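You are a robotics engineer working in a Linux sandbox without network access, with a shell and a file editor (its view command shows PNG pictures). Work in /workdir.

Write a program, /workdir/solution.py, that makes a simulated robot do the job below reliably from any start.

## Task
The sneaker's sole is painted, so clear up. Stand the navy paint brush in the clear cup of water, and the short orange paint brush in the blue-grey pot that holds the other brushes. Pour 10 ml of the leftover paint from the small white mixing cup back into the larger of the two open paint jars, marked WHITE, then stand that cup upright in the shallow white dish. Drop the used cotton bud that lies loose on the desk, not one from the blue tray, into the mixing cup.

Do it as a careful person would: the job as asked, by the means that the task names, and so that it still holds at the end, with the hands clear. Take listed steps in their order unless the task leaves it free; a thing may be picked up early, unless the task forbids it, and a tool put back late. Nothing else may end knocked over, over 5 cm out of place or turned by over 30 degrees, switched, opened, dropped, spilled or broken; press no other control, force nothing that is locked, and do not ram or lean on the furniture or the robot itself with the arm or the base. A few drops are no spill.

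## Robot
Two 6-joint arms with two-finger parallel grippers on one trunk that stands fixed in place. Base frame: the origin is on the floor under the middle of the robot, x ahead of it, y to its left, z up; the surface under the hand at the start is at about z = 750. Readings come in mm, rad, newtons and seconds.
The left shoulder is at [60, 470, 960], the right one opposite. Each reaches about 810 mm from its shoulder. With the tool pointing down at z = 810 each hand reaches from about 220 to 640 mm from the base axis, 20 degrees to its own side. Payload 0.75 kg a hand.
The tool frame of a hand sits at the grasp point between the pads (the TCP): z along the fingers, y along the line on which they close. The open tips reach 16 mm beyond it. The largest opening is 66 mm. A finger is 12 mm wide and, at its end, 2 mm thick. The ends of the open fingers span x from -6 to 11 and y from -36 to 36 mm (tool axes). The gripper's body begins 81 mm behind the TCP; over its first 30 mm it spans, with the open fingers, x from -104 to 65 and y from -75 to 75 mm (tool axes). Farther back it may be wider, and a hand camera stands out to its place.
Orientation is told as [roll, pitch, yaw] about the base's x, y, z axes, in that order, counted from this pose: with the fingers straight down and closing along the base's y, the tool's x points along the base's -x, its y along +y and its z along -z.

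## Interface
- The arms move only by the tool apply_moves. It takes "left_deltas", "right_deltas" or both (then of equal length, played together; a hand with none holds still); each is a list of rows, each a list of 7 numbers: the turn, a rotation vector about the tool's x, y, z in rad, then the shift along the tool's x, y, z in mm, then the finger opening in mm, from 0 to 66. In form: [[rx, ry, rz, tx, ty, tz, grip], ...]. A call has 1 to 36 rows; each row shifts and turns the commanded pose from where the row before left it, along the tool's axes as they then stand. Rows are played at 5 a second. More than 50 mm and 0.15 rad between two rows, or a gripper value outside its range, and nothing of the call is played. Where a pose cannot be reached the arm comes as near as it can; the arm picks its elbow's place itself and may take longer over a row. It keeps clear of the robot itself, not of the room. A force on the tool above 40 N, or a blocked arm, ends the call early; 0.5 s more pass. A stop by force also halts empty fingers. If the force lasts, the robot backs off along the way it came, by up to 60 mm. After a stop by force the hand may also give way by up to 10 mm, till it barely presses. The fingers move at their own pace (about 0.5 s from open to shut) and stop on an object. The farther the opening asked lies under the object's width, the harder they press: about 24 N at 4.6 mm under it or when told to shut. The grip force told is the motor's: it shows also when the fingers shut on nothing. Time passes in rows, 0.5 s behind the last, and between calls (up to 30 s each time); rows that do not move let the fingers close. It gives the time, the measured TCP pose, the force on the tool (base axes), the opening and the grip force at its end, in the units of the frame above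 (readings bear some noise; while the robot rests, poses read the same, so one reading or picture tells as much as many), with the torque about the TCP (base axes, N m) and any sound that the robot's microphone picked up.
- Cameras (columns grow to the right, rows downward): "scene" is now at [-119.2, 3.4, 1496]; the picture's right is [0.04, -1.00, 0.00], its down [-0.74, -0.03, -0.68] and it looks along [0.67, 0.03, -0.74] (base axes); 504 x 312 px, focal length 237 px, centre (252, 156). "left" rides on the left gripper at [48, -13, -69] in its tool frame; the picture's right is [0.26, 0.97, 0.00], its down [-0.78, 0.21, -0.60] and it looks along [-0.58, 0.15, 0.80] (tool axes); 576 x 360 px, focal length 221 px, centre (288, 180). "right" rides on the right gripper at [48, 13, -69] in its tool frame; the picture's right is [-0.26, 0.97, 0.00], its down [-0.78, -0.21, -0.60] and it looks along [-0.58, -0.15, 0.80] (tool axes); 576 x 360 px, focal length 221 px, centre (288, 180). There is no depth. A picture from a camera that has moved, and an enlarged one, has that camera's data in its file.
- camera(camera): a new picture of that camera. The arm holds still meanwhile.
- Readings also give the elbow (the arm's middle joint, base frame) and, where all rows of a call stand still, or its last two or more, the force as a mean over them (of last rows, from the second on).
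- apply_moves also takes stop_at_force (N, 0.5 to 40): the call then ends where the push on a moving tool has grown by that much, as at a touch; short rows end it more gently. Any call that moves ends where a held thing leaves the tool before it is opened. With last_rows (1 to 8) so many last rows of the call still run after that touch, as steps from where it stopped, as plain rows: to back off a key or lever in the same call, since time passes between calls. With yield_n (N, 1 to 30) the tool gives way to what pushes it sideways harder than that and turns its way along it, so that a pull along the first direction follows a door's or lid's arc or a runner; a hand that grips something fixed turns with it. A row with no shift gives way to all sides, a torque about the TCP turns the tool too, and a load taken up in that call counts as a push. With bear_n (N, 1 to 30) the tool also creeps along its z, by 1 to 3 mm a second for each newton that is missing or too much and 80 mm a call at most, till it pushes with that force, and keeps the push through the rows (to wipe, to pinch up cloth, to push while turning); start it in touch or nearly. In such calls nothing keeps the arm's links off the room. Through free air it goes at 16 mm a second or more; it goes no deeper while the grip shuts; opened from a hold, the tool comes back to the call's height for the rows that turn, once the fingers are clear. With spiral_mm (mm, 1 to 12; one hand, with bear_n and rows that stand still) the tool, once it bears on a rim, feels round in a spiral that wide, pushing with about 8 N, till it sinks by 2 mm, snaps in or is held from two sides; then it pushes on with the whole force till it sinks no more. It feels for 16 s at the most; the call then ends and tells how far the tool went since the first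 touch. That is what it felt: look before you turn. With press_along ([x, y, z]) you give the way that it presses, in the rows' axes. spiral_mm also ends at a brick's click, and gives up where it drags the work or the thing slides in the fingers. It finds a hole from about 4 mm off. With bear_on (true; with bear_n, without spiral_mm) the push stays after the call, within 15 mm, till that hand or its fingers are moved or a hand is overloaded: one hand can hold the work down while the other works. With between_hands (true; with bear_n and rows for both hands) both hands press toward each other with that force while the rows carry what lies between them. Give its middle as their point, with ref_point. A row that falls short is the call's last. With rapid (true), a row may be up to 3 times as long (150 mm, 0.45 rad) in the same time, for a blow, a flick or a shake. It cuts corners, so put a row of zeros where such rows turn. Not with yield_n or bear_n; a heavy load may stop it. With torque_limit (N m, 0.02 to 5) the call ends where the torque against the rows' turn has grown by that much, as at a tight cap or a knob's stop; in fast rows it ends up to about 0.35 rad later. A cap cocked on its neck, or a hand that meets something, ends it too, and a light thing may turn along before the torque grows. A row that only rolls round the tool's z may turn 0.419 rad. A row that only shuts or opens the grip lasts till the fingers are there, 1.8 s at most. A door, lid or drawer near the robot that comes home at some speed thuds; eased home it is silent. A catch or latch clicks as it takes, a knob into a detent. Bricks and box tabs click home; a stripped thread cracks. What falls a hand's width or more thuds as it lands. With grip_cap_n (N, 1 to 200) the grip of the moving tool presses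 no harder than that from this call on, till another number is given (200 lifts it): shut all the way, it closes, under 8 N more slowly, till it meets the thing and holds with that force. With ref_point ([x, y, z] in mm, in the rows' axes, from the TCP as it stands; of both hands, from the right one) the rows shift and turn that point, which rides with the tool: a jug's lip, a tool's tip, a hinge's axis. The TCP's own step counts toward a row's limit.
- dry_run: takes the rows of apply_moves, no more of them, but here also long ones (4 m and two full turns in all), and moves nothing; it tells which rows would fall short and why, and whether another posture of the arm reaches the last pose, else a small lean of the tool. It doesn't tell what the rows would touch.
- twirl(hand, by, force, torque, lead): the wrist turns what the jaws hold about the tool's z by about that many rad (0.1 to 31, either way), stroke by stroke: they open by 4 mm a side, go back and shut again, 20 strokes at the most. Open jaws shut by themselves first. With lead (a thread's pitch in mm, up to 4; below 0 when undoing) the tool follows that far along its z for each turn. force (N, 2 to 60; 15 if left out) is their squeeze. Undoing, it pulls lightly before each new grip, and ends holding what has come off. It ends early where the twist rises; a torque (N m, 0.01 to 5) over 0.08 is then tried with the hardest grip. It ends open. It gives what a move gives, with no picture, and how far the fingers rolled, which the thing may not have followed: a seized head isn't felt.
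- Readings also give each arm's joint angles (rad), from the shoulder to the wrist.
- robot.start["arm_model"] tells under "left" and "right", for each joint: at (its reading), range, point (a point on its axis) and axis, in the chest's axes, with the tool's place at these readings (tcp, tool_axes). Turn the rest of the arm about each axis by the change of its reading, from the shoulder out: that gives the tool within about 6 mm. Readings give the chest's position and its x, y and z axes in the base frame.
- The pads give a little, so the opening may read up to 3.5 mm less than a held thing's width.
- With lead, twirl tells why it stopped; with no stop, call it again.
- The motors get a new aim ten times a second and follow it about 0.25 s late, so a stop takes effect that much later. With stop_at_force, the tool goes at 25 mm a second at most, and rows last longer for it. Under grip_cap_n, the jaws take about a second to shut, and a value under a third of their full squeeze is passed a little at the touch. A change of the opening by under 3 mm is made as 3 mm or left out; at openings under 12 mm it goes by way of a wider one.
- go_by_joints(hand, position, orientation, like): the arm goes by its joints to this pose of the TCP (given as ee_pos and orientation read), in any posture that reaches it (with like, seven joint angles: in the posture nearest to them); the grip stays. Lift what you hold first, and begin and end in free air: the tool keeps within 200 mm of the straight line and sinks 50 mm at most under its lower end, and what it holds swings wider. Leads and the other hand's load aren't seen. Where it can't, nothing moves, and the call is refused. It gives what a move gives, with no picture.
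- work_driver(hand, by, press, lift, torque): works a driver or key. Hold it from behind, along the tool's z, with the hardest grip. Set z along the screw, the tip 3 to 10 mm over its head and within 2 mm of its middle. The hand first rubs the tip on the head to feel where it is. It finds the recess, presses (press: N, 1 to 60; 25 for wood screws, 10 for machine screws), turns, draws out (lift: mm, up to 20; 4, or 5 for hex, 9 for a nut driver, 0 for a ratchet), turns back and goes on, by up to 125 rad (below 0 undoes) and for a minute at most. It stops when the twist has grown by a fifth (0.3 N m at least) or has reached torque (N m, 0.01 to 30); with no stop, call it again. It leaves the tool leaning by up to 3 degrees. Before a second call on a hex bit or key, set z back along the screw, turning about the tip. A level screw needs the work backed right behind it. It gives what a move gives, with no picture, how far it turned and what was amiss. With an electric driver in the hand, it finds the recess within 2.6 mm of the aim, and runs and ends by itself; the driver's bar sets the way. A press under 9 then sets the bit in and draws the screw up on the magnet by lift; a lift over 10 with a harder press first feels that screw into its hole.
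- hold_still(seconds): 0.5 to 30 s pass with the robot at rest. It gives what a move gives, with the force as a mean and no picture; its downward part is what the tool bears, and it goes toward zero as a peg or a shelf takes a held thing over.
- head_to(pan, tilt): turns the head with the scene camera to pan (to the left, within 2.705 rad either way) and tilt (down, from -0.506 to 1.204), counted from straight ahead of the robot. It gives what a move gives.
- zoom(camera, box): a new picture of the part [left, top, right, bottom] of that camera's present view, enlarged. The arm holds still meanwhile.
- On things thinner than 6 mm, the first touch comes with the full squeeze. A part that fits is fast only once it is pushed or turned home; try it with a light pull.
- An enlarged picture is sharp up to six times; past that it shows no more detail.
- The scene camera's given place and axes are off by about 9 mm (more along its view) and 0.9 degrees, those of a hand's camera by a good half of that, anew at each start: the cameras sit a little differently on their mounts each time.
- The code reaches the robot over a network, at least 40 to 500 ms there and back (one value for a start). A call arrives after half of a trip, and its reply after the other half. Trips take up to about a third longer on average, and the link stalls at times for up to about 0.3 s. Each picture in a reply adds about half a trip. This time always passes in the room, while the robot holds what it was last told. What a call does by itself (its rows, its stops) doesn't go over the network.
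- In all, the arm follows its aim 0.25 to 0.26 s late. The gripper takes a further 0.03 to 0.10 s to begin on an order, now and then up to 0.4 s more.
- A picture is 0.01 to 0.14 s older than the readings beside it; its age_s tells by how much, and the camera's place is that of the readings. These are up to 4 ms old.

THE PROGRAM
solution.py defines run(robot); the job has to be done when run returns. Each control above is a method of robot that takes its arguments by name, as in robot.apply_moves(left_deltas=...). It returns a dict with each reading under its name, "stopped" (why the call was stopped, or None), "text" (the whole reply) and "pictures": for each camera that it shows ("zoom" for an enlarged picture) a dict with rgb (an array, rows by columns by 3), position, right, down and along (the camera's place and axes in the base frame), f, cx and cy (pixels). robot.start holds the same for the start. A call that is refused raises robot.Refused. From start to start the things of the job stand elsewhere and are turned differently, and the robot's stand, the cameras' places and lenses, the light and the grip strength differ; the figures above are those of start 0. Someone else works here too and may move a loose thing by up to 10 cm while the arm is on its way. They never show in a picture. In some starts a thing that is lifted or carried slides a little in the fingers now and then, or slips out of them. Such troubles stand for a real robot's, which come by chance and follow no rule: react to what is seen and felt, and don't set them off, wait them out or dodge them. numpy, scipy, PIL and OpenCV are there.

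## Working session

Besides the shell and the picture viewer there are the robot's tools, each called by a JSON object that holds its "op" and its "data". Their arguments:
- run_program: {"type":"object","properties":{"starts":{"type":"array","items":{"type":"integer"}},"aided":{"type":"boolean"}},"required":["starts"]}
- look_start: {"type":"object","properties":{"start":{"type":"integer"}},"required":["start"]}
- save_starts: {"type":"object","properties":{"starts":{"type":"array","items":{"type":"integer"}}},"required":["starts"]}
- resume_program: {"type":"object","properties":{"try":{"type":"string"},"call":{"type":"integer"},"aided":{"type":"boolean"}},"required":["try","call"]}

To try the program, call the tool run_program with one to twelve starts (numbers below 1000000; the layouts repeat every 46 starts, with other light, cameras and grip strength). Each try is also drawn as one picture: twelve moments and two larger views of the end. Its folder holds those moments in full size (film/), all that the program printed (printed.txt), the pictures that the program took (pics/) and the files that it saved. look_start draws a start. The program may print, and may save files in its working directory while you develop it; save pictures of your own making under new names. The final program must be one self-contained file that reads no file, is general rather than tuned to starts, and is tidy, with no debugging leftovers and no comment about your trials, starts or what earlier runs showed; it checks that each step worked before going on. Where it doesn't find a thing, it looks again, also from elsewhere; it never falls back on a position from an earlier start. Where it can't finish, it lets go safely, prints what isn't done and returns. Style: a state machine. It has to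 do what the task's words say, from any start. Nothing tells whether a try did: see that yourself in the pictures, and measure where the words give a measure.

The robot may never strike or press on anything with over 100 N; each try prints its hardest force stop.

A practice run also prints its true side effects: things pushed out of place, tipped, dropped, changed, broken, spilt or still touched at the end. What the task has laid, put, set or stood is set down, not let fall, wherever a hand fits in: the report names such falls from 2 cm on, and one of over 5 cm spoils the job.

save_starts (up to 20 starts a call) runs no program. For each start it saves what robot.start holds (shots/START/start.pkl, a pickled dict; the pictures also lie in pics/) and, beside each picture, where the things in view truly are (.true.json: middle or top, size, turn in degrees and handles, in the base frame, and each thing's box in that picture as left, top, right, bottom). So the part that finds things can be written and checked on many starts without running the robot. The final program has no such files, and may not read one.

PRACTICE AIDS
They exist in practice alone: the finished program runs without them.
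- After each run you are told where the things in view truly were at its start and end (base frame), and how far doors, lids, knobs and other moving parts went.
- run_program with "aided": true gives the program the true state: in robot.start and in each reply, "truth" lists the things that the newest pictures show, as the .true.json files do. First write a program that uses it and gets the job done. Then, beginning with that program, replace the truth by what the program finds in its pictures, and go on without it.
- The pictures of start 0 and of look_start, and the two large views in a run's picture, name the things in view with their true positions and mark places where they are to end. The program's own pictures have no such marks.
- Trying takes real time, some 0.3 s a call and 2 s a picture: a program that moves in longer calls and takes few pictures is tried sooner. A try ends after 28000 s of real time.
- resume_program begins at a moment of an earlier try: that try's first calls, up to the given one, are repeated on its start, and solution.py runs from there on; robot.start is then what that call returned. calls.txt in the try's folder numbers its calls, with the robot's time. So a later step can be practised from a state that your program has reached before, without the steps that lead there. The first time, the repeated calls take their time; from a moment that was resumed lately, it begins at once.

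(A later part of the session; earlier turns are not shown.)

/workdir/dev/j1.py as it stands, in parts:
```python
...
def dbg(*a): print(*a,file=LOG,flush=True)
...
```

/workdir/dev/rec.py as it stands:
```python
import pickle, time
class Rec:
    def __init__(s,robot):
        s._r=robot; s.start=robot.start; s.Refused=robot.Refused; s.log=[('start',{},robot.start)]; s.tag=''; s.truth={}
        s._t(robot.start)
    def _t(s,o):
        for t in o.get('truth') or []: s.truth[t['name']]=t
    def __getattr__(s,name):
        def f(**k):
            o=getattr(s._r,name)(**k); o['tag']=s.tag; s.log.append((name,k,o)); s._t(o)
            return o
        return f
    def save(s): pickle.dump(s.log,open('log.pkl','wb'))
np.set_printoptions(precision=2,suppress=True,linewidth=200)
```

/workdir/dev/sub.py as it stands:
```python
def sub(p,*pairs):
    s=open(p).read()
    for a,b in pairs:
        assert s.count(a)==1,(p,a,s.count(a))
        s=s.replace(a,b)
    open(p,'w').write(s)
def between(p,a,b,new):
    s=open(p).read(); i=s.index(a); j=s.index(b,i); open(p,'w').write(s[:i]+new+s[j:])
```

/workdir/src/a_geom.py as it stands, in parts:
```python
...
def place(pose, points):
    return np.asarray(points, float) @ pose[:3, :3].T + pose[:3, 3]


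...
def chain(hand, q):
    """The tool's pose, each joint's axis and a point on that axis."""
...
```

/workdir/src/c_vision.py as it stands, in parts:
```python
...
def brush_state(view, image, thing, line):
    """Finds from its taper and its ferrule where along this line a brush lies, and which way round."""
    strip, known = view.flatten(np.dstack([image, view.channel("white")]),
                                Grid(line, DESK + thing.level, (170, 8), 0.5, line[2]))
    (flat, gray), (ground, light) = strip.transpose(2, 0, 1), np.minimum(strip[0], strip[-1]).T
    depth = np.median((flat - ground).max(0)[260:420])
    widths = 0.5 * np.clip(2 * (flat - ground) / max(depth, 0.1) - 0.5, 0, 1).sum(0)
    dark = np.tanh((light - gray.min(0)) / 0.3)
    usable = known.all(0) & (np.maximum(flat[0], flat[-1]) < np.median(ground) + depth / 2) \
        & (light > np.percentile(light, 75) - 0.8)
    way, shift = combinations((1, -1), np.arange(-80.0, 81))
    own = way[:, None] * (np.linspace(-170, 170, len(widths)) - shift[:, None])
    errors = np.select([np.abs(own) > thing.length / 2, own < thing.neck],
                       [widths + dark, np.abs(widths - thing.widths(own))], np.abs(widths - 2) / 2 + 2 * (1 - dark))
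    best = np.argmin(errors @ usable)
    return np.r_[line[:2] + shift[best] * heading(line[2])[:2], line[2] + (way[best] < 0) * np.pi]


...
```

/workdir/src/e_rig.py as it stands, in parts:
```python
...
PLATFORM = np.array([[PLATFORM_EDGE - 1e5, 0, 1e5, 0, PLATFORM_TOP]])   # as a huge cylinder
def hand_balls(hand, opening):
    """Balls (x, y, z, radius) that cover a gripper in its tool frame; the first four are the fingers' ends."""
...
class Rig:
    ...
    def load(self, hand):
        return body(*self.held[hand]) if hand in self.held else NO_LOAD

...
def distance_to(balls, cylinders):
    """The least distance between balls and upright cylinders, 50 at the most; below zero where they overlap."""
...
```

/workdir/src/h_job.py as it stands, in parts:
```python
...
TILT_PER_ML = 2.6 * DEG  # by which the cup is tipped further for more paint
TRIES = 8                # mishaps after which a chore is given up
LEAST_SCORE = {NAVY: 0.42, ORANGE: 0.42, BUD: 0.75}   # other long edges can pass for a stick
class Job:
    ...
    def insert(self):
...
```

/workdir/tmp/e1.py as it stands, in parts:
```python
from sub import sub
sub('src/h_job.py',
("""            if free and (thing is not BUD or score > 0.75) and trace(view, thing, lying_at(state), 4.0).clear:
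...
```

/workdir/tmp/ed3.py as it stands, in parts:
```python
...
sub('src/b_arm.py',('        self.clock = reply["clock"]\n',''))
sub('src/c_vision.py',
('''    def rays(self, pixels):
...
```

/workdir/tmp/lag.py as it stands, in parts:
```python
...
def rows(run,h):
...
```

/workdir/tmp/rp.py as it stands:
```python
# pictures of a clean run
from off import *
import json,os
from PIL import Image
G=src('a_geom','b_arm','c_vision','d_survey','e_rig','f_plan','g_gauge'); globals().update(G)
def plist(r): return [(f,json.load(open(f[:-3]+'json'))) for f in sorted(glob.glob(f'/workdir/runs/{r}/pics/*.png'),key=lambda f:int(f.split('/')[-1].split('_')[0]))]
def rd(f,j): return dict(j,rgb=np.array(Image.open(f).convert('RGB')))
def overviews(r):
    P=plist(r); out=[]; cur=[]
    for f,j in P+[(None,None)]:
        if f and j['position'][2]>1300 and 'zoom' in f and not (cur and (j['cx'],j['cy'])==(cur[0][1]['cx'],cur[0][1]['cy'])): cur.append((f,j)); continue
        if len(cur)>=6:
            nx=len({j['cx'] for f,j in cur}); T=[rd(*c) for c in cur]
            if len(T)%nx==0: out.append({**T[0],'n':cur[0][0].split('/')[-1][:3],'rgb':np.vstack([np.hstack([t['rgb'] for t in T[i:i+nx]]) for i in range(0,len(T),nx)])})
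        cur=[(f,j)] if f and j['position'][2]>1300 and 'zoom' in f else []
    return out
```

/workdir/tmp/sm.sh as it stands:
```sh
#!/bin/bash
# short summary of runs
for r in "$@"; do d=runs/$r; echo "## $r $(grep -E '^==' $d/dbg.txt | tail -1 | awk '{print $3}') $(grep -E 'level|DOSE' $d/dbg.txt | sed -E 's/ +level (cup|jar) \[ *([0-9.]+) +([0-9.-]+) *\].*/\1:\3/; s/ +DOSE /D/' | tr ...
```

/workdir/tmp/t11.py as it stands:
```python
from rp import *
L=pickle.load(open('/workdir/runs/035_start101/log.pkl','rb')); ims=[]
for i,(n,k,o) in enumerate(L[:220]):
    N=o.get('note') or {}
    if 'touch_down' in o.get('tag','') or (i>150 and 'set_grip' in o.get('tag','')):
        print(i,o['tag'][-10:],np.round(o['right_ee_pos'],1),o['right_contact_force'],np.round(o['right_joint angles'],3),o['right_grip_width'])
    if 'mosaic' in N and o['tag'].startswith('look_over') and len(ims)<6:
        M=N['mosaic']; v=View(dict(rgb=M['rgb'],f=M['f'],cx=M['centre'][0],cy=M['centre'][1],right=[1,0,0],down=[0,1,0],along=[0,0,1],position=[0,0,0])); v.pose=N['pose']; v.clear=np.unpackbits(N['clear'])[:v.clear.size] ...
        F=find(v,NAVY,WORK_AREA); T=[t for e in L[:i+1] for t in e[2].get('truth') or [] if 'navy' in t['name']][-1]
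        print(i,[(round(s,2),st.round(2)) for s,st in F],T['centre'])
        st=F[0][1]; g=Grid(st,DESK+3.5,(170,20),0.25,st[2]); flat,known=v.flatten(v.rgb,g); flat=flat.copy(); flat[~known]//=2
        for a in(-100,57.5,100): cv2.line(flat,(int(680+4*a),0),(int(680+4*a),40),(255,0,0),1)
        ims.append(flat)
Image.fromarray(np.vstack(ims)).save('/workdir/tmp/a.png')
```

```bash
cd /workdir && ./py - <<'E'
import sys; sys.path.insert(0,'dev')
from sub import sub
sub('src/c_vision.py',
('''    """Finds from its taper and its ferrule where along this line a brush lies, and which way round."""''',
 '''    """Finds from its taper and its ferrule which way round a brush lies on this line, from its handle's ends where."""'''),
('''    best = np.argmin(errors @ usable)
''','''    rough = np.argmin(errors @ usable)
    ends = np.exp(-((own - thing.tail) / 3) ** 2) - np.exp(-((own - thing.neck) / 3) ** 2)
    near = (way == way[rough]) & (np.abs(shift - shift[rough]) <= 25)
    best = np.argmax(np.where(near, way * (ends @ (np.gradient(widths) * usable)), -np.inf))
'''))
sub('src/h_job.py',('TRIES = 8                # mishaps','TRIES = 12               # mishaps'))
E
./mk dev/rec.py dev/j1.py; awk 'length>120' src/*.py; ./py tmp/t11.py | grep float
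```

```text
10 [(np.float32(0.96), array([ 298.58, -385.36,    0.66])), (np.float32(0.7), array([ 298.3 , -384.84,    0.73]))] [282.0, -379.0, 753.0]
30 [(np.float32(0.97), array([ 291.6, -380.9,    0.7])), (np.float32(0.53), array([ 291.81, -380.74,    0.77]))] [282.0, -379.0, 753.0]
50 [(np.float32(0.95), array([ 281.99, -381.19,    0.66])), (np.float32(0.57), array([ 282.6 , -381.1 ,    0.63]))] [282.0, -379.0, 753.0]
136 [(np.float32(0.99), array([ 283.06, -378.37,    0.73])), (np.float32(0.77), array([ 280.92, -376.66,    0.77]))] [285.0, -376.0, 753.0]
147 [(np.float32(0.99), array([ 283.06, -378.37,    0.73])), (np.float32(0.77), array([ 280.92, -376.66,    0.77]))] [285.0, -376.0, 753.0]
185 [(np.float32(0.98), array([ 277.15, -369.88,    0.77])), (np.float32(0.71), array([ 275.77, -368.79,    0.73]))] [278.0, -368.0, 753.0]
```

{"op": "run_program", "data": {"starts": [101,55,147,53], "aided": true}}

```text
start 101: the program ran to its end; ended at 518 s after 335 calls; force stops 0; side effects: none; picture: runs/036_start101/film.png
truly, at the start (base frame, mm): navy paint brush middle [282.0, -379.0, 753.0], turned 40.0 degrees; rinsing cup middle [446.0, -163.0, 793.0], turned 180.0 degrees; short orange paint brush middle [242.0, -5.0, 753.0], turned 0.0 degrees; brush pot middle [455.0, -325.0, 800.0], turned 180.0 degrees; mixing cup middle [250.0, -107.0, 773.0], turned 168.0 degrees; white paint jar middle [401.0, 167.0, 771.0], turned 108.0 degrees; white paint dish middle [241.0, 124.0, 764.0], turned 115.0 degrees; cotton bud middle [459.0, -72.0, 752.0], turned 145.0 degrees; red paint brush middle [434.0, -332.0, 838.0], turned 179.0 degrees; yellow paint brush middle [434.0, -319.0, 837.0], turned -178.0 degrees; wax dauber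 middle [442.0, -242.0, 785.0], turned 180.0 degrees; yellow jar cap middle [434.0, 246.0, 789.0], turned -90.0 degrees; folded cleaning cloth middle [505.0, 110.0, 753.0], its own corners [[567.0, 180.0, 751.0], [560.0, 180.0, 753.0], [561.0, 176.0, 754.0], [565.0, 173.0, 756.0]], 27% lying open; open wax tin middle [540.0, -295.0, 760.0], turned 180.0 degrees; yellow paint jar middle [434.0, 246.0, 771.0], turned -90.0 degrees; brown sneaker middle [579.0, -435.0, 801.0], turned -176.0 degrees
truly, at the end (base frame, mm): navy paint brush middle [477.0, -167.0, 842.0], turned 170.0 degrees; rinsing cup middle [446.0, -163.0, 793.0], turned 180.0 degrees; short orange paint brush middle [471.0, -319.0, 822.0], turned 76.0 degrees; brush pot middle [455.0, -325.0, 800.0], turned 180.0 degrees; mixing cup middle [239.0, 126.0, 780.0], turned 154.0 degrees; white paint jar middle [401.0, 167.0, 771.0], turned 108.0 degrees; white paint dish middle [241.0, 124.0, 764.0], turned 114.0 degrees; cotton bud middle [235.0, 141.0, 795.0], turned 103.0 degrees; black jar cap middle [436.0, 322.0, 789.0], turned -90.0 degrees; sponge middle [470.0, 530.0, 766.0]; small spray bottle middle [480.0, 670.0, 862.0], turned -150.0 degrees; black paint jar middle [436.0, 322.0, 771.0], turned -90.0 degrees; yellow jar cap middle [434.0, 246.0, 789.0], turned -90.0 degrees; wax dauber middle [442.0, -242.0, 785.0], turned 180.0 degrees; red jar cap middle [497.0, 266.0, 789.0], turned -90.0 degrees; yellow paint jar middle [434.0, 246.0, 771.0], turned -90.0 degrees
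truly, parts that move: small spray bottle trigger turns from 0 (shut) to 20 (open) degrees: -0 at the start, -0 to -0 on the way, -0 at the end
trouble: the navy brush is not in the hand
by its level the jar has got 10.5 ml

start 55: the program ran to its end; ended at 530 s after 302 calls; force stops 0; side effects: none; picture: runs/036_start55/film.png
truly, at the start (base frame, mm): navy paint brush middle [282.0, -379.0, 753.0], turned 40.0 degrees; rinsing cup middle [446.0, -163.0, 793.0], turned 180.0 degrees; short orange paint brush middle [242.0, -5.0, 753.0], turned 0.0 degrees; brush pot middle [455.0, -325.0, 800.0], turned 180.0 degrees; mixing cup middle [250.0, -107.0, 773.0], turned 168.0 degrees; white paint jar middle [401.0, 167.0, 771.0], turned 108.0 degrees; white paint dish middle [241.0, 124.0, 764.0], turned 115.0 degrees; cotton bud middle [459.0, -72.0, 752.0], turned 145.0 degrees; red paint brush middle [434.0, -332.0, 838.0], turned 179.0 degrees; yellow paint brush middle [434.0, -319.0, 837.0], turned -178.0 degrees; yellow jar cap middle [434.0, 246.0, 789.0], turned -90.0 degrees; folded cleaning cloth middle [505.0, 110.0, 753.0], its own corners [[567.0, 180.0, 751.0], [560.0, 180.0, 753.0], [561.0, 176.0, 754.0], [565.0, 173.0, 756.0]], 27% lying open; yellow paint jar middle [434.0, 246.0, 771.0], turned -90.0 degrees; wax dauber middle [442.0, -242.0, 785.0], turned 180.0 degrees; brown sneaker middle [579.0, -435.0, 801.0], turned -176.0 degrees; red jar cap middle [497.0, 266.0, 789.0], turned -90.0 degrees
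truly, at the end (base frame, mm): navy paint brush middle [473.0, -179.0, 842.0], turned 144.0 degrees; rinsing cup middle [446.0, -163.0, 793.0], turned 180.0 degrees; short orange paint brush middle [471.0, -328.0, 822.0], turned -65.0 degrees; brush pot middle [455.0, -325.0, 800.0], turned 180.0 degrees; mixing cup middle [241.0, 124.0, 780.0], turned 154.0 degrees; white paint jar middle [401.0, 167.0, 771.0], turned 108.0 degrees; white paint dish middle [241.0, 124.0, 764.0], turned 115.0 degrees; cotton bud middle [237.0, 143.0, 800.0], turned 88.0 degrees; black jar cap middle [436.0, 322.0, 789.0], turned -90.0 degrees; sponge middle [470.0, 530.0, 766.0]; small spray bottle middle [480.0, 670.0, 862.0], turned -150.0 degrees; black paint jar middle [436.0, 322.0, 771.0], turned -90.0 degrees; yellow jar cap middle [434.0, 246.0, 789.0], turned -90.0 degrees; red jar cap middle [497.0, 266.0, 789.0], turned -90.0 degrees; yellow paint jar middle [434.0, 246.0, 771.0], turned -90.0 degrees; wax dauber middle [442.0, -242.0, 785.0], turned 180.0 degrees
truly, parts that move: small spray bottle trigger turns from 0 (shut) to 20 (open) degrees: -0 at the start, -0 to -0 on the way, -0 at the end
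by its level the jar has got 10.9 ml

start 147: the program ran to its end; ended at 598 s after 345 calls; force stops 1, the hardest at 40 N; side effects: none; picture: runs/036_start147/film.png
truly, at the start (base frame, mm): navy paint brush middle [282.0, -379.0, 753.0], turned 40.0 degrees; rinsing cup middle [446.0, -163.0, 793.0], turned 180.0 degrees; short orange paint brush middle [242.0, -5.0, 753.0], turned 0.0 degrees; brush pot middle [455.0, -325.0, 800.0], turned 180.0 degrees; mixing cup middle [250.0, -107.0, 773.0], turned 168.0 degrees; white paint jar middle [401.0, 167.0, 771.0], turned 108.0 degrees; white paint dish middle [241.0, 124.0, 764.0], turned 115.0 degrees; cotton bud middle [459.0, -72.0, 752.0], turned 145.0 degrees; folded cleaning cloth middle [505.0, 110.0, 753.0], its own corners [[567.0, 180.0, 751.0], [560.0, 180.0, 753.0], [561.0, 176.0, 754.0], [565.0, 173.0, 756.0]], 27% lying open; yellow jar cap middle [434.0, 246.0, 789.0], turned -90.0 degrees; yellow paint jar middle [434.0, 246.0, 771.0], turned -90.0 degrees; red paint brush middle [434.0, -332.0, 838.0], turned 179.0 degrees; yellow paint brush middle [434.0, -319.0, 837.0], turned -178.0 degrees; red jar cap middle [497.0, 266.0, 789.0], turned -90.0 degrees; wax dauber middle [442.0, -242.0, 785.0], turned 180.0 degrees; red paint jar middle [497.0, 266.0, 771.0], turned -90.0 degrees
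truly, at the end (base frame, mm): navy paint brush middle [415.0, -159.0, 842.0], turned -11.0 degrees; rinsing cup middle [446.0, -163.0, 793.0], turned -180.0 degrees; short orange paint brush middle [471.0, -331.0, 822.0], turned -76.0 degrees; brush pot middle [455.0, -325.0, 800.0], turned 180.0 degrees; mixing cup middle [240.0, 118.0, 780.0], turned 157.0 degrees; white paint jar middle [401.0, 167.0, 771.0], turned 108.0 degrees; white paint dish middle [241.0, 122.0, 764.0], turned 116.0 degrees; cotton bud middle [236.0, 126.0, 792.0], turned 92.0 degrees; yellow paint brush middle [434.0, -320.0, 837.0], turned -177.0 degrees; black jar cap middle [436.0, 322.0, 789.0], turned -90.0 degrees; sponge middle [470.0, 530.0, 766.0]; small spray bottle middle [480.0, 670.0, 862.0], turned -150.0 degrees; black paint jar middle [436.0, 322.0, 771.0], turned -90.0 degrees; yellow jar cap middle [434.0, 246.0, 789.0], turned -90.0 degrees; red jar cap middle [497.0, 266.0, 789.0], turned -90.0 degrees; wax dauber middle [442.0, -242.0, 785.0], turned 180.0 degrees
truly, parts that move: small spray bottle trigger turns from 0 (shut) to 20 (open) degrees: -0 at the start, -0 to -0 on the way, -0 at the end
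trouble: the right arm was stopped: stopped in row 2 (right hand): the force on the tool passed its limit at 40 N (the readings are from after the stop); the commanded pose is now the measured one
trouble: the right arm fell short of a pose
by its level the jar has got 11.5 ml

start 53: the program ran to its end; ended at 560 s after 384 calls; force stops 0; side effects: none; picture: runs/036_start53/film.png
truly, at the start (base frame, mm): navy paint brush middle [269.0, -318.0, 753.0], turned -39.0 degrees; rinsing cup middle [452.0, -55.0, 793.0], turned 169.0 degrees; short orange paint brush middle [233.0, -121.0, 753.0], turned 94.0 degrees; brush pot middle [455.0, -275.0, 800.0], turned 180.0 degrees; mixing cup middle [356.0, -63.0, 773.0], turned -168.0 degrees; white paint jar middle [268.0, 81.0, 771.0], turned 139.0 degrees; white paint dish middle [341.0, 289.0, 764.0], turned 126.0 degrees; cotton bud middle [408.0, 58.0, 752.0], turned 131.0 degrees; red paint brush middle [435.0, -282.0, 838.0], turned 179.0 degrees; yellow paint brush middle [434.0, -269.0, 837.0], turned -178.0 degrees; yellow jar cap middle [434.0, 296.0, 789.0], turned -90.0 degrees; folded cleaning cloth middle [505.0, 160.0, 753.0], its own corners [[567.0, 230.0, 751.0], [560.0, 230.0, 753.0], [561.0, 226.0, 754.0], [565.0, 223.0, 756.0]], 27% lying open; yellow paint jar middle [434.0, 296.0, 771.0], turned -90.0 degrees; red jar cap middle [497.0, 316.0, 789.0], turned -90.0 degrees; wax dauber middle [442.0, -192.0, 785.0], turned 180.0 degrees; red paint jar middle [497.0, 316.0, 771.0], turned -90.0 degrees
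truly, at the end (base frame, mm): navy paint brush middle [483.0, -61.0, 842.0], turned 170.0 degrees; rinsing cup middle [452.0, -55.0, 793.0], turned 169.0 degrees; brush pot middle [455.0, -275.0, 800.0], turned 180.0 degrees; mixing cup middle [346.0, 280.0, 780.0], turned 120.0 degrees; white paint jar middle [268.0, 81.0, 771.0], turned 139.0 degrees; white paint dish middle [343.0, 283.0, 764.0], turned 127.0 degrees; cotton bud middle [341.0, 288.0, 792.0], turned 122.0 degrees; black jar cap middle [436.0, 372.0, 789.0], turned -90.0 degrees; black paint jar middle [436.0, 372.0, 771.0], turned -90.0 degrees; yellow jar cap middle [434.0, 296.0, 789.0], turned -90.0 degrees; sponge middle [470.0, 580.0, 766.0]; yellow paint jar middle [434.0, 296.0, 771.0], turned -90.0 degrees; red jar cap middle [497.0, 316.0, 789.0], turned -90.0 degrees; small spray bottle middle [480.0, 720.0, 862.0], turned -150.0 degrees; red paint jar middle [497.0, 316.0, 771.0], turned -90.0 degrees; green jar cap middle [560.0, 328.0, 789.0], turned -90.0 degrees
truly, parts that move: kitchen scale tare button slides from 0 (shut) to 2 (open) mm: -0 at the start, -0 to -0 on the way, -0 at the end
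trouble: the navy brush is not in the hand
by its level the jar has got 11.5 ml
```

```bash
cd /workdir && bash tmp/sm.sh 036_start101 036_start55 036_start147 036_start53 035_start52 035_start59 035_start101 035_start77 035_start63; for r in 036_start147 036_start53; do echo "### $r"; awk '/== pick:navy/{p=1} /== insert/{exit} p' runs/$r/dbg.txt | cut -c1-130;  awk '/== pick:cup/{p=1} /== verify_cup/{exit} p' runs/$r/dbg.txt | cut -c1-150; done
```

```text
## 036_start101 t=512 cup:20.5 jar:28.9 jar:38.4 D10.5     tilts [76.68]
  pick:navy t=162 call 113   !! Trouble('the navy brush is not in the hand')
## 036_start55 t=520 cup:20.2 jar:28.9 jar:38.8 D10.9     tilts [77.61]
## 036_start147 t=588 cup:20.3 jar:28.7 jar:39.2 D11.5     tilts [77.3]
  pick:navy t=179 call 113   !! Trouble('the right arm was stopped: stopped in row 2 (right hand): the force on the tool passed its limit at 40 N (the readings are from after t
  pick:navy t=214 call 136   !! Trouble('the right arm fell short of a pose')
## 036_start53 t=555 cup:20.6 jar:28.7 jar:39.2 D11.5     tilts [76.37]
  pick:navy t=167 call 111   !! Trouble('the navy brush is not in the hand')
     grasp right relay tilt -29 bank -10 skew 15 -1
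## 035_start52 t=547 cup:21.2 jar:28.7 jar:37.1 D9.4     tilts [74.51]
     grasp right relay tilt -10 bank 0 skew 0 -1
  pick:orange t=236 call 152   !! Missing('the orange brush does not show where it was expected')
     grasp right relay tilt -20 bank 0 skew 15 -1
## 035_start59 t=492 cup:21.1 jar:28.9 jar:36.9 D8.9 jar:38.8 D10.9     tilts [74.82 77.68]
## 035_start101 t=562 cup:20.6 jar:28.9 jar:38.5 D10.6     tilts [76.37]
  pick:navy t=154 call 109   !! Trouble('the right arm was stopped: stopped in row 6 (right hand): the held thing left the tool; the commanded pose is now the measured one')
  recover:navy t=181 call 126   !! Trouble('the navy brush is not in the hand')
  pick:navy t=188 call 137   !! Missing('the navy brush does not show where it was expected')
  pick:navy t=205 call 148   !! Trouble('the right arm was stopped: stopped in row 3 (right hand): the held thing left the tool; the commanded pose is now the measured one')
  recover:navy t=238 call 174   !! Trouble('the navy brush is not in the hand')
  pick:navy t=257 call 191   !! Trouble('the navy brush is not in the hand')
not done: stand the navy brush in the cup of water
## 035_start77 t=668 cup:21.5 jar:29.1 jar:36.9 D8.7 jar:37.3 D9.1 jar:38.4 D10.2     tilts [73.58 77.09 79.52]
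     grasp right relay tilt -20 bank 0 skew 0 1
     grasp right relay tilt -20 bank 0 skew 15 -1
     grasp right relay tilt 10 bank 0 skew 0 -1
## 035_start63 t=454 cup:21.6 jar:29.1 jar:37.8 D9.6     tilts [73.27]
### 036_start147
== pick:navy t=179 call 113
   look r 2mm *navy 0.88/1.0 +0 [-0.4  1.6]
   touch -0.3
   MOVED 126 navy paint brush [282.0, -379.0, 753.0] [275.0, -373.0, 753.0] t 205.7
   !! Trouble('the right arm was stopped: stopped in row 2 (right hand): the force on the tool passed its limit at 40 N (the readi
== recover:navy t=206 call 126
== look_over:navy t=210 call 128
   pot [-3 -1] water [-2 -2] navy [-3 -3] orange [-3 -2] cup [-2 -1] jar [-2 -2] dish [-3 -1]
   grasp right  tilt 0 bank 0 skew 15 1
== pick:navy t=214 call 136
   look r 1mm *navy 1.00/0.8 +0 [-0.3  1. ]
   !! Trouble('the right arm fell short of a pose')
== recover:navy t=236 call 144
== look_over:navy t=238 call 145
   pot [-3 -1] water [-2 -1] navy [-3 -2] orange [-3 -1] cup [-2 -1] jar [-2 -1] dish [-3 -1]
   grasp right  tilt 10 bank 0 skew 15 1
== pick:navy t=244 call 153
   look r 1mm *navy 0.99/0.6 +0 [-0.2  0.2]
   touch 0.5
   MOVED 165 navy paint brush [274.0, -372.0, 753.0] [265.0, -366.0, 753.0] t 269.0
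   shut: width 4.4 force [3.8 0.2 7.5] toe z 0.7
   hold1 0.87 [ 0.2 -0.4 -0.2] [ 3.5 -0.4  2.4] width 4.4  ('true', [3.0, 3.0, -1.0])
== pick:cup t=392 call 241
   look l 1mm *cup 1.00/1.0 +0 [ 0.1 -0.1]
   shut: width 50.7 force [-7.1 11.9  5. ] toe z 29.2
   hold1 0.62 [ 0.8 -0.5 -0.4] [1.3 0.  1.7] width 50.7 tilt 1.8 ('true', [3.0, 1.0, -1.0])
== pour:cup t=414 call 251
   hold1 0.68 [-0.8  1.2 -0.2] [-0.2  0.1  0.6] width 50.7 tilt 1.7 ('true', [-2.0, -1.0, 1.0])
   look l 1mm *jar 1.00/1.0 +3 [ 0.3 -0.2]
   hold1 0.58 [-0.2  0.  -0.4] [-0.1  0.  -0.3] width 50.7 tilt 35.2 ('true', [-3.0, -2.0, -1.0])
   level jar [ 0 28.7 ]
   look l 0mm *jar 1.00/0.5 +3 [ 0.2 -0.1]
   hold1 0.51 [-0.  -0.3  0.2] [ 0.1  0.  -0.1] width 50.7 tilt 45.1 ('true', [-2.0, -2.0, 0.0])
   hold1 0.41 [-0.5  0.2  0.2] [ 0.  -0.2 -0.1] width 50.7 tilt 75.9 ('true', [-3.0, -1.0, -1.0])
   hold1 0.42 [-0.  -0.2 -0. ] [0.  0.2 0.2] width 50.7 tilt 77.3 ('true', [-3.0, -1.0, -1.0])
   look l 1mm *jar 1.00/1.0 +3 [ 0.4 -0.1]
   hold1 0.57 [ 0.2 -0.  -0.4] [-0.1 -0.  -0.1] width 50.3 tilt 35.3 ('true', [-3.0, -2.0, -0.0])
   level jar [ 0 39.2 ]
   DOSE 11.5
   tilts [77.3]
== stand_cup:cup t=480 call 278
   hold1 0.62 [ 0.  -0.3  0. ] [ 0.3 -0.2 -0.2] width 50.3 tilt 0.1 ('true', [3.0, -2.0, -2.0])
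   look l 1mm *dish 1.00/1.0 +1 [-0.   0.1]
   hold1 0.44 [-0.5  0.4 -0.7] [-0.2  0.   0.5] width 50.3 tilt 35.4 ('true', [4.0, 1.0, 0.0])
   hold1 0.67 [ 0.5 -0.5  0.4] [ 0.4 -0.  -0.7] width 50.3 tilt 0.5 ('true', [3.0, 1.0, -2.0])
### 036_start53
== pick:navy t=167 call 111
   look r 2mm *navy 0.99/0.8 +0 [1.4 0. ]
   touch 2.4
   MOVED 127 navy paint brush [269.0, -318.0, 753.0] [260.0, -327.0, 754.0] t 191.1
   shut: width 0.0 force [1.7 0.7 0. ] toe z 6.5
   hold1 0.60 [-0.  11.9 -2. ] [-0.9 -0.8  0.4] width 0.0  ('true', [21.0, -9.0, 59.0])
   !! Trouble('the navy brush is not in the hand')
== recover:navy t=200 call 134
== look_over:navy t=200 call 134
   pot [-2 -3] water [-1 -3] orange [-2 -3] cup [-1 -2] jar [ 0 -2] dish [ 1 -2] navy [-1 -3]
   grasp right  tilt 0 bank 0 skew 0 1
== pick:navy t=204 call 142
   look r 0mm *navy 1.00/0.7 +0 [-0.7  0.4]
   touch 0.6
   shut: width 4.7 force [ 6.5  5.4 -2.7] toe z 1.8
   hold1 0.87 [ 0.2 -0.3 -0.2] [ 0.  -0.5 10.6] width 4.7  ('true', [-2.0, -3.0, 2.0])
== pick:cup t=388 call 272
   look l 1mm *cup 0.94/1.0 +0 [-0.   0.1]
   shut: width 48.8 force [ 1.7 -2.8  1.1] toe z 21.3
   hold1 0.66 [ 0.4 -1.9  0.2] [-7.5  0.7 -1.9] width 48.8 tilt 1.3 ('true', [-8.0, 2.0, -2.0])
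== pour:cup t=410 call 286
   hold1 0.55 [0.4 1.1 0.5] [ 0.3 -0.  -0.4] width 48.8 tilt 1.4 ('true', [3.0, -1.0, -2.0])
   look l 0mm *jar 1.00/1.0 +0 [ 0. -0.]
   hold1 0.49 [ 0.  -0.5  0.2] [ 0.1 -0.1  0. ] width 48.8 tilt 34.8 ('true', [2.0, -1.0, -1.0])
   level jar [ 0 28.7 ]
   look l 0mm *jar 1.00/0.4 +0 [ 0. -0.]
   hold1 0.53 [ 0.2  0.7 -0. ] [ 0.   0.  -0.3] width 48.8 tilt 45.7 ('true', [3.0, -0.0, -1.0])
   hold1 0.50 [-0.  -0.2  0.4] [-0.3  0.3  0.9] width 48.8 tilt 74.4 ('true', [2.0, -1.0, 0.0])
   hold1 0.50 [-0.2  0.3 -0.2] [0. 0. 0.] width 48.8 tilt 76.8 ('true', [2.0, -1.0, -0.0])
   look l 0mm *jar 0.99/0.7 +0 [ 0.1 -0. ]
   hold1 0.45 [ 0.2 -1.2  0. ] [ 0.3 -0.1 -0.3] width 48.8 tilt 33.3 ('true', [3.0, -1.0, -1.0])
   level jar [ 0 39.2 ]
   DOSE 11.5
   tilts [76.37]
== stand_cup:cup t=466 call 313
   hold1 0.57 [-0.2  1.2 -0.7] [-0.3  0.1  0. ] width 48.8 tilt 1.2 ('true', [4.0, -3.0, -3.0])
   look l 0mm *dish 0.91/0.6 +0 [0.1 0. ]
   hold1 0.55 [ 0.5 -0.3  0.5] [ 0.1 -0.2 -0.4] width 48.8 tilt 34.9 ('true', [3.0, -1.0, -0.0])
   hold1 0.56 [-0.   0.4  0.2] [ 0.  -0.   0.3] width 48.8 tilt 0.5 ('true', [3.0, -1.0, -1.0])
```

```bash
cd /workdir && cat > tmp/t16.py <<'E'
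import glob,re,numpy as np
R=[];Tops=[]
for d in sorted(glob.glob('/workdir/runs/0[23]*_start*/dbg.txt')):
    s=open(d).read(); r=d.split('/')[-2]
    c=re.findall(r'level cup \[ *[\d.]+ +([\d.]+) *\]',s); 
    P=re.findall(r'== pour:cup.*?(?=\n==|\Z)',s,re.S); X=[]
    for p in P:
        D=re.findall(r'DOSE ([\d.]+)',p); t=re.findall(r'tilt ([\d.]+)',p); j=re.findall(r'level jar \[ *[\d.]+ +([\d.]+) *\]',p); w=re.findall(r'tilts \[ *([\d.]+)',p)
        if D: X.append((float(D[0]),max(map(float,t)),float(j[0]),float(w[0]) if w else np.nan))
    if c and X:
        R.append((r,float(c[-1]),*X[0])); Tops+=[(r,a[0],b[1]-a[1],b[0]-a[0]) for a,b in zip(X,X[1:])]
A=np.array([x[1:] for x in R]); 
for x in sorted(R,key=lambda x:x[1]): print('%s:%.1f/%.1f/%.1f/%.1f'%(x[0].replace('start',''),x[1],x[3],x[2],x[4]),end='  ')
print()
M=np.c_[np.ones(len(A)),A[:,0]-21,A[:,2]-75]; k=np.linalg.lstsq(M,A[:,1],rcond=None)[0]; print(len(A),k,(M@k-A[:,1]).std())
print([(r[-2:],a,round(b,1),round(c,1)) for r,a,b,c in Tops])
np.save('/workdir/tmp/dose.npy',A)
E
./py tmp/t16.py
```

```text
020_9:20.0/79.6/8.3/36.6  025_55:20.1/77.7/9.9/28.9  036_55:20.2/77.9/10.9/28.9  028_58:20.3/77.3/9.5/29.3  029_59:20.3/77.3/10.8/28.0  036_147:20.3/77.3/11.5/28.7  029_58:20.4/77.2/10.4/29.3  021_15:20.5/75.0/10.1/28.6  036_101:20.5/77.1/10.5/28.9  020_10:20.6/77.1/10.7/38.7  021_13:20.6/74.7/8.6/28.4  035_101:20.6/76.3/10.6/28.9  036_53:20.6/76.8/11.5/28.7  020_7:20.7/77.5/10.4/39.2  025_53:20.7/76.2/10.4/29.0  025_54:20.7/76.0/9.9/28.5  025_56:20.7/75.9/9.9/28.2  023_22:20.8/74.5/9.8/29.5  027_58:20.8/75.9/10.4/29.4  029_62:20.8/75.8/9.2/28.9  023_29:20.9/74.3/9.1/28.6  025_57:20.9/75.6/10.3/29.0  029_68:21.0/75.3/10.8/29.1  020_8:21.1/75.8/10.1/38.3  022_21:21.1/73.5/9.2/28.9  030_59:21.1/74.6/9.6/29.0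  035_59:21.1/74.9/8.9/28.9  021_14:21.2/72.9/7.7/30.1  022_24:21.2/73.2/9.2/28.5  024_46:21.2/73.3/8.6/29.0  035_52:21.2/74.4/9.4/28.7  020_11:21.3/75.0/8.0/37.8  021_16:21.3/73.3/9.0/28.3  023_25:21.3/73.2/11.6/26.5  021_17:21.4/72.8/8.1/29.8  024_49:21.4/72.6/8.7/29.1  022_20:21.5/72.4/8.9/28.8  024_51:21.5/72.1/7.4/29.4  030_63:21.5/73.5/10.0/29.1  035_77:21.5/73.2/8.7/29.1  021_18:21.6/72.3/8.3/30.0  024_47:21.6/72.3/9.5/28.4  024_48:21.6/72.1/8.9/28.8  025_52:21.6/73.0/6.1/28.8  030_46:21.6/73.1/9.8/29.0  035_63:21.6/73.1/9.6/29.1  022_23:21.7/71.3/8.6/28.7  024_50:21.7/71.7/8.7/29.3  029_65:21.7/73.6/10.2/29.0  030_69:21.7/72.8/9.3/28.6  022_19:21.8/71.5/9.9/28.2  023_26:21.8/71.7/8.6/29.4  029_64:21.8/72.5/10.7/29.0  023_28:21.9/71.5/10.0/27.5  023_27:22.0/71.8/8.7/29.0  020_3:22.1/71.5/8.1/37.1  
56 [9.66763431 0.40157758 0.35449123] 0.9326445323956232
[('11', 8.0, 5.4, 1.3), ('t3', 8.1, 5.8, 0.6), ('t3', 8.7, 3.1, 1.6), ('t9', 8.3, 3.6, 1.9), ('13', 8.6, 4.0, 2.7), ('14', 7.7, 6.5, 2.0), ('16', 9.0, 2.5, 0.8), ('17', 8.1, 4.9, 1.2), ('18', 8.3, 4.1, 0.1), ('18', 8.4, 3.9, 1.4), ('20', 8.9, 2.7, 2.2), ('21', 9.2, 2.5, 0.4), ('23', 8.6, 3.8, 1.7), ('24', 9.2, 2.0, 0.7), ('26', 8.6, 3.2, 0.5), ('26', 9.1, 2.2, 0.5), ('27', 8.7, 2.5, 0.0), ('27', 8.7, 3.6, 1.3), ('29', 9.1, 2.6, 0.5), ('46', 8.6, 3.8, 2.6), ('48', 8.9, 3.3, 0.2), ('48', 9.1, 1.6, 0.4), ('49', 8.7, 4.0, 1.2), ('50', 8.7, 3.5, 0.7), ('51', 7.4, 6.3, 2.2), ('52', 6.1, 7.4, 3.3), ('62', 9.2, 2.1, 0.0), ('62', 9.2, 2.1, 0.1), ('69', 9.3, 2.5, -0.1), ('69', 9.2, 1.4, 0.6), ('59', 8.9, 2.8, 2.0), ('77', 8.7, 4.0, 0.4), ('77', 9.1, 2.6, 1.1)]
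```

```bash
cd /workdir && cat >> tmp/t16.py <<'E'
print('----')
ok=(A[:,3]<31)&(A[:,1]>7); B=A[ok]
for name,y in(('dose',B[:,1]),('end level',B[:,1]+(B[:,3]-28.9)*1.2)):
    M=np.c_[np.ones(len(B)),B[:,0]-21.2,B[:,2]-74.5]; k=np.linalg.lstsq(M,y,rcond=None)[0]; s=(M@k-y).std(); print(name,len(B),k.round(2),s.round(2),(np.sqrt(np.diag(np.linalg.inv(M.T@M)))*s).round(2))
print(np.corrcoef(B[:,0],B[:,3])[0,1],B[:,3].std(),B[:,0].std(),B[:,0].mean())
E
./py tmp/t16.py | sed -n '/----/,$p'
```

```text
----
dose 49 [9.95 1.81 0.76] 0.7 [0.14 0.6  0.16]
end level 49 [9.93 1.98 0.79] 0.6 [0.12 0.52 0.14]
0.026000868342668494 0.578174466995659 0.515870573864794 21.128571428571426
```

```bash
cd /workdir && cat > tmp/t17.py <<'E'
from rp import *
import sys
def show(r,a,b):
    L=pickle.load(open(f'/workdir/runs/{r}/log.pkl','rb')); print('##',r)
    for i in range(a,b):
        n,k,o=L[i]
        if n!='apply_moves': continue
        h='left' if 'left_deltas' in k else 'right'; q=np.delete(o[h+'_joint angles'],2)
        tool,_,points=chain(h,q); own=hand_balls(h,o[h+'_grip_width']); B=np.vstack([np.column_stack([place(tool,own[:,:3]),own[:,3]]),np.column_stack([np.linspace(points[3],points[2],5),np.full(5,42)])])
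        D=[distance_to(x[None],PLATFORM) for x in B]; rows=np.array(k[h+'_deltas'])
        print(i,o['tag'].split('/')[-1][:8],len(rows),(tool[:3,:3]@rows[:,3:6].sum(0)).round(1),o[h+'_ee_pos'],o[h+'_contact_force'],q.round(2),o[h+'_grip_width'],'%.0f'%min(D),np.argmin(D),'' if 'reach' not in o['text'] else [l for l in o['text'].split('\n') if 'reach' in l][0][:200])
np.set_printoptions(suppress=True,linewidth=200)
show('036_start147',113,126); show('036_start147',139,144); show('036_start53',114,128); show('036_start101',116,130)
E
./py tmp/t17.py
```

```text
## 036_start147
113 pick:nav 20 [-367.6 -191.6   -9.1] [257.2, -407.4, 814.5] [2.8, 2.7, 7.0] [ 0.43  0.01  2.53 -0.18  0.74 -0.44] 66.0 25 6 
116 set_grip 3 [0. 0. 0.] [256.6, -407.8, 813.5] [0.2, 1.8, 3.8] [ 0.42  0.01  2.54 -0.18  0.73 -0.44] 27.0 41 6 
117 pick:nav 5 [ -0.1   4.  -25.3] [256.9, -403.0, 789.0] [1.0, -0.8, 6.7] [ 0.44  0.12  2.54 -0.19  0.64 -0.41] 27.0 37 6 
118 pick:nav 5 [ -2.1  -0.3 -15.7] [256.1, -402.1, 772.5] [4.1, 0.3, 7.2] [ 0.44  0.19  2.54 -0.21  0.57 -0.39] 27.0 26 17 
119 touch_do 1 [-0. -0. -2.] [255.4, -402.5, 770.6] [0.5, 0.3, 6.2] [ 0.44  0.2   2.54 -0.21  0.56 -0.39] 27.0 24 17 
120 touch_do 1 [-0. -0. -2.] [255.4, -402.7, 768.5] [-0.3, 0.8, 6.8] [ 0.44  0.2   2.54 -0.21  0.56 -0.39] 27.0 22 17 
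121 touch_do 1 [-0. -0. -2.] [255.1, -402.7, 766.0] [-1.1, -1.2, 9.2] [ 0.44  0.22  2.54 -0.21  0.55 -0.38] 27.0 20 17 
122 touch_do 1 [-0. -0. -2.] [255.3, -402.8, 765.9] [-1.8, -0.9, 19.0] [ 0.44  0.22  2.54 -0.22  0.55 -0.38] 26.7 20 17 
123 touch_do 1 [0.  0.  1.9] [255.2, -402.8, 765.8] [2.5, -0.3, 11.5] [ 0.44  0.22  2.54 -0.22  0.55 -0.38] 26.7 20 17 
124 set_grip 3 [ 0.  0. -0.] [255.1, -402.8, 765.8] [5.0, 2.5, 11.0] [ 0.44  0.21  2.54 -0.22  0.54 -0.38] 25.7 20 17 
125 set_grip 3 [ 0.  0. -0.] [254.7, -402.4, 766.0] [-0.4, -1.0, 0.3] [ 0.44  0.21  2.54 -0.22  0.54 -0.38] 5.4 20 17 
## 036_start147
139 set_grip 3 [ 0.  0. -0.] [255.2, -403.2, 811.4] [3.3, 0.1, 4.1] [ 0.35 -0.06  2.63 -0.03  0.57  2.77] 27.0 41 7 
140 pick:nav 4 [ -1.4   1.6 -23.9] [255.8, -401.1, 789.4] [5.1, -0.5, 7.2] [ 0.35  0.04  2.64 -0.04  0.45  2.78] 27.0 38 10 
141 pick:nav 1 [-2.2 -0.6 -1.6] [253.6, -401.9, 787.3] [5.0, 0.9, 7.4] [ 0.36  0.05  2.64 -0.05  0.45  2.8 ] 27.0 36 10 
142 pick:nav 5 [ -0.1   1.2 -14.6] [253.0, -401.9, 787.0] [3.7, -0.4, 7.0] [ 0.36  0.05  2.64 -0.05  0.45  2.8 ] 27.0 35 10 right hand out of reach, approached as far as the arm can: row 2 (row 2: the arm would meet the robot's body; short by 4.0 mm and 0.0 rad)
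## 036_start53
114 pick:nav 1 [-1.3 -0.3 -2.9] [245.1, -295.9, 810.2] [-1.9, -4.1, 2.9] [ 0.9   0.09  2.45 -0.31  0.65  2.07] 65.9 8 7 
117 set_grip 3 [-0.  0.  0.] [245.1, -295.8, 809.9] [1.5, 3.0, 4.8] [ 0.9   0.09  2.45 -0.32  0.65  2.08] 26.9 21 7 
118 pick:nav 4 [  1.6  -3.  -21.8] [247.2, -296.3, 789.2] [0.9, 3.1, 7.1] [ 0.89  0.17  2.46 -0.35  0.57  2.12] 26.9 17 9 
119 pick:nav 5 [ -1.2  -1.4 -15.5] [245.6, -298.8, 772.5] [0.1, 1.4, 7.2] [ 0.89  0.22  2.47 -0.39  0.51  2.17] 26.9 11 9 
120 touch_do 1 [ 0.  0. -2.] [245.6, -298.9, 771.1] [3.2, 1.4, 6.9] [ 0.89  0.23  2.47 -0.4   0.5   2.17] 26.9 11 9 
121 touch_do 1 [ 0.  0. -2.] [245.3, -299.0, 769.6] [3.2, 1.8, 7.4] [ 0.89  0.23  2.47 -0.4   0.49  2.18] 26.9 10 14 
122 touch_do 1 [ 0.  0. -2.] [245.1, -299.0, 769.4] [2.1, 1.6, 7.2] [ 0.89  0.24  2.47 -0.4   0.49  2.18] 26.9 9 14 
123 touch_do 1 [ 0.  0. -2.] [244.9, -299.2, 769.3] [1.7, 2.2, 7.0] [ 0.89  0.24  2.47 -0.4   0.49  2.18] 26.9 9 14 
124 touch_do 1 [ 0.  0. -2.] [244.8, -299.3, 769.2] [0.3, -1.4, 6.5] [ 0.89  0.24  2.47 -0.4   0.49  2.18] 26.9 9 14 
125 touch_do 1 [0.1 0.1 6.7] [241.6, -303.0, 769.2] [2.8, 2.4, -9.9] [ 0.89  0.24  2.47 -0.38  0.51  2.16] 26.9 8 9 
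126 set_grip 3 [0. 0. 0.] [242.4, -301.5, 773.0] [1.5, 0.9, -0.4] [ 0.89  0.22  2.47 -0.38  0.52  2.15] 0.0 14 14 
127 set_grip 3 [0. 0. 0.] [242.3, -301.4, 773.0] [1.7, 0.7, 0.0] [ 0.89  0.22  2.47 -0.38  0.52  2.15] 0.0 14 14 
## 036_start101
116 set_grip 3 [-0. -0.  0.] [256.8, -405.9, 812.6] [3.1, 2.2, 7.3] [ 0.43  0.02  2.53 -0.18  0.73 -0.44] 27.0 40 6 
117 pick:nav 4 [  0.7   1.5 -23.7] [258.6, -403.9, 790.1] [3.5, -0.3, 6.3] [ 0.44  0.12  2.53 -0.2   0.64 -0.41] 27.0 39 6 
118 pick:nav 1 [-2.7 -0.4 -1. ] [256.7, -404.2, 788.6] [5.8, 4.1, 3.1] [ 0.43  0.12  2.54 -0.19  0.63 -0.42] 27.0 37 6 
119 pick:nav 5 [ -0.    0.3 -14.7] [255.8, -403.4, 774.0] [3.3, 3.2, 6.6] [ 0.43  0.18  2.55 -0.2   0.57 -0.41] 27.0 26 17 
120 touch_do 1 [-0.  0. -2.] [255.4, -403.6, 771.6] [1.0, 3.2, 7.5] [ 0.43  0.19  2.55 -0.2   0.56 -0.41] 27.0 25 17 
121 touch_do 1 [-0.  0. -2.] [255.1, -404.3, 769.5] [-1.5, 1.7, 6.3] [ 0.43  0.2   2.55 -0.21  0.55 -0.41] 27.0 23 17 
122 touch_do 1 [-0.  0. -2.] [255.3, -404.1, 767.6] [-0.3, 1.7, 7.1] [ 0.43  0.2   2.55 -0.21  0.54 -0.4 ] 27.0 22 17 
123 touch_do 1 [-0.  0. -2.] [255.7, -404.6, 766.3] [-0.7, 2.1, 10.4] [ 0.43  0.21  2.55 -0.21  0.54 -0.4 ] 26.9 20 17 
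124 touch_do 1 [-0.  0. -2.] [256.0, -404.7, 766.1] [-1.3, 0.1, 24.1] [ 0.43  0.21  2.55 -0.22  0.53 -0.4 ] 26.6 20 17 
125 touch_do 1 [ 0.  -0.   2.6] [255.9, -404.8, 766.1] [-0.3, 3.7, 15.8] [ 0.43  0.21  2.55 -0.22  0.53 -0.4 ] 26.6 20 17 
126 set_grip 3 [-0. -0.  0.] [256.0, -404.8, 766.2] [-0.1, 3.1, 8.9] [ 0.43  0.21  2.55 -0.22  0.53 -0.4 ] 26.0 20 17 
127 set_grip 3 [-0. -0.  0.] [256.0, -405.0, 766.2] [0.2, 1.3, 12.9] [ 0.43  0.21  2.55 -0.22  0.53 -0.4 ] 0.0 20 17 
128 pick:nav 9 [ 9.7  6.3 68.5] [258.2, -403.7, 827.5] [-2.9, -2.7, -11.2] [ 0.44 -0.02  2.51 -0.16  0.8  -0.46] 0.0 50 0 
```

```bash
cd /workdir && cat > tmp/t18.py <<'E'
import glob,re,collections
C=collections.defaultdict(lambda:[0,0]); bad=[]
for d in sorted(glob.glob('/workdir/runs/0[23]*_start*/dbg.txt')):
    r=d.split('/')[-2]
    if r<'024': continue
    s=open(d).read()
    for m in re.finditer(r'grasp (\w+) (relay)? tilt (-?\d+) bank (-?\d+) skew (\d+) (-?1)\n== pick:(\w+)(.*?)(?=\n==|\Z)',s,re.S):
        h,rel,t,b,k,e,th,body=m.groups()
        if 'touch' not in body or th=='cup': continue
        miss='!!' in body; key=(th if th=='bud' else 'brush','skew' if int(k) else '0','bank' if int(b) else '-'); C[key][0]+=1; C[key][1]+=miss
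        if miss: bad.append((r,th,t,b,k,re.findall(r'touch (\S+)',body),re.findall(r'width (\S+) force (\[.*?\]) toe z (\S+)',body),re.findall(r'!! .*',body)[0][-50:]))
for k in sorted(C): print(k,C[k])
for b in bad: print(*b)
E
./py tmp/t18.py
```

```text
('brush', '0', '-') [30, 2]
('brush', 'skew', '-') [42, 4]
('brush', 'skew', 'bank') [7, 1]
('bud', '0', '-') [10, 0]
('bud', '0', 'bank') [1, 0]
('bud', 'skew', '-') [20, 0]
('bud', 'skew', 'bank') [7, 2]
025_start53 navy 10 0 15 ['3.3'] [] tool; the commanded pose is now the measured one')
026_start56 navy 20 0 0 ['-0.7'] [('4.9', '[ 6.2 -2.   4.3]', '-0.7')] !! Trouble('forced stop while closing')
028_start58 bud 0 -10 60 ['-3.2', '-3.3'] [('0.0', '[-15.4 -10.4   6.3]', '0.9')] !! Trouble('the cotton bud is not in the hand')
028_start58 bud 0 -10 40 ['-2.3', '-2.1'] [('0.4', '[-1.3 -1.3  4.9]', '2.0')] !! Trouble('the cotton bud is not in the hand')
035_start101 navy -10 0 0 ['0.3'] [('4.3', '[4.  0.3 8.2]', '0.4')] tool; the commanded pose is now the measured one')
035_start101 navy 20 10 15 ['9.6', '2.3'] [('4.8', '[2.7 0.4 0.3]', '4.1')] tool; the commanded pose is now the measured one')
036_start101 navy -10 0 15 ['-0.8'] [('0.0', '[ 0.2  1.3 12.9]', '-0.7')] !! Trouble('the navy brush is not in the hand')
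036_start147 navy -10 0 15 ['-0.3'] [] top); the commanded pose is now the measured one')
036_start53 navy 10 0 15 ['2.4'] [('0.0', '[1.7 0.7 0. ]', '6.5')] !! Trouble('the navy brush is not in the hand')
```

```bash
cd /workdir && cat > tmp/t19.py <<'E'
from rp import *
for d in sorted(glob.glob('/workdir/runs/0[23]*_start*/log.pkl')):
    r=d.split('/')[-2]
    if r<'022': continue
    L=pickle.load(open(d,'rb'))
    for i,(n,k,o) in enumerate(L[:-1]):
        if 'touch_down' in o.get('tag','') and 'touch_down' not in L[i+1][2].get('tag',''):
            h='left' if 'left_deltas' in k else 'right'; j=i
            while 'touch_down' in L[j][2].get('tag',''): j-=1
            F=[e[2][h+'_contact_force'][2] for e in L[j:i+1]]; Z=[e[2][h+'_ee_pos'][2] for e in L[j:i+2]]
            if F[-2]<=max(F[0],4)+4.5: print(r,i,o['tag'][5:9],F,np.diff(Z).round(1).tolist())
E
./py tmp/t19.py
```

```text
022_start23 270 bud/ [6.4, 5.4, 6.5, 5.4, 6.1, 6.8, 9.7, 9.9, 4.2] [-2.3, -1.7, -0.4, -2.5, -0.3, 0.1, -0.1, -0.1, 0.0]
025_start53 125 navy [6.1, 6.9, 6.9, 6.5, 5.6, 7.3, -10.6] [-2.7, -0.5, -0.1, -0.1, -0.1, 0.2, 3.1]
028_start58 361 bud/ [7.0, 6.7, 7.3, 7.9, 8.2, 9.3, 8.0, 11.4, 4.5] [0.8, -2.4, -4.1, 0.0, 0.0, 0.0, 0.1, -0.1, -1.3]
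028_start58 367 bud/ [0.8, 1.0, 5.1, 5.3, 5.1, -2.8] [0.0, 0.0, 0.5, -0.3, -0.1, -0.6]
029_start64 297 bud/ [7.8, 7.4, 8.0, 7.7, 9.7, 8.2, 11.9, 4.6] [-2.2, -2.4, -1.0, -0.5, 0.2, -0.1, -0.1, 0.0]
029_start65 279 bud/ [7.1, 8.4, 7.7, 10.2, 11.3, 5.5] [0.0, -0.1, 0.0, -0.1, 0.0, -0.7]
029_start68 280 bud/ [5.6, 6.0, 5.1, 5.6, 5.7, 5.2, 5.4, 5.8, 6.8, 7.6, 10.1, 4.5] [-2.8, -3.2, -1.1, -1.0, -2.9, -1.4, -0.2, -2.2, 0.0, 0.1, 0.1, -0.1]
030_start59 293 bud/ [7.4, 7.7, 8.2, 8.2, 10.0, 9.2, 9.7, 3.2] [-2.5, -2.8, -1.2, 0.1, 0.0, -0.3, 0.0, 0.2]
030_start69 328 bud/ [6.3, 5.8, 6.3, 7.2, 9.0, 10.7, 10.0, 4.0] [-1.7, -1.9, -0.5, -0.1, 0.0, -0.1, -0.1, 0.3]
035_start101 160 navy [6.5, 5.4, 5.5, 5.6, 6.6, 6.0, -10.6] [-0.1, -0.3, -1.6, -0.1, 0.0, 2.9, 0.9]
035_start101 201 navy [7.7, 7.9, 7.4, 7.0, 6.6, -11.0] [-0.9, -0.1, -0.1, 0.0, 2.2, 0.6]
036_start101 307 bud/ [7.4, 5.2, 6.1, 5.8, 5.7, 5.1, 7.9, 9.4, 2.2] [0.4, -0.8, -0.9, -1.7, -2.5, -0.6, -0.1, 0.0, -0.1]
036_start53 125 navy [7.2, 6.9, 7.4, 7.2, 7.0, 6.5, -9.9] [-1.4, -1.5, -0.2, -0.1, -0.1, 0.0, 3.8]
036_start53 155 navy [7.7, 8.0, 7.3, 10.2, 9.8, 11.5, 10.2, 11.1, -12.5] [-2.3, -2.1, -1.9, 0.0, 0.0, 0.0, 0.0, 0.4, 0.9]
```

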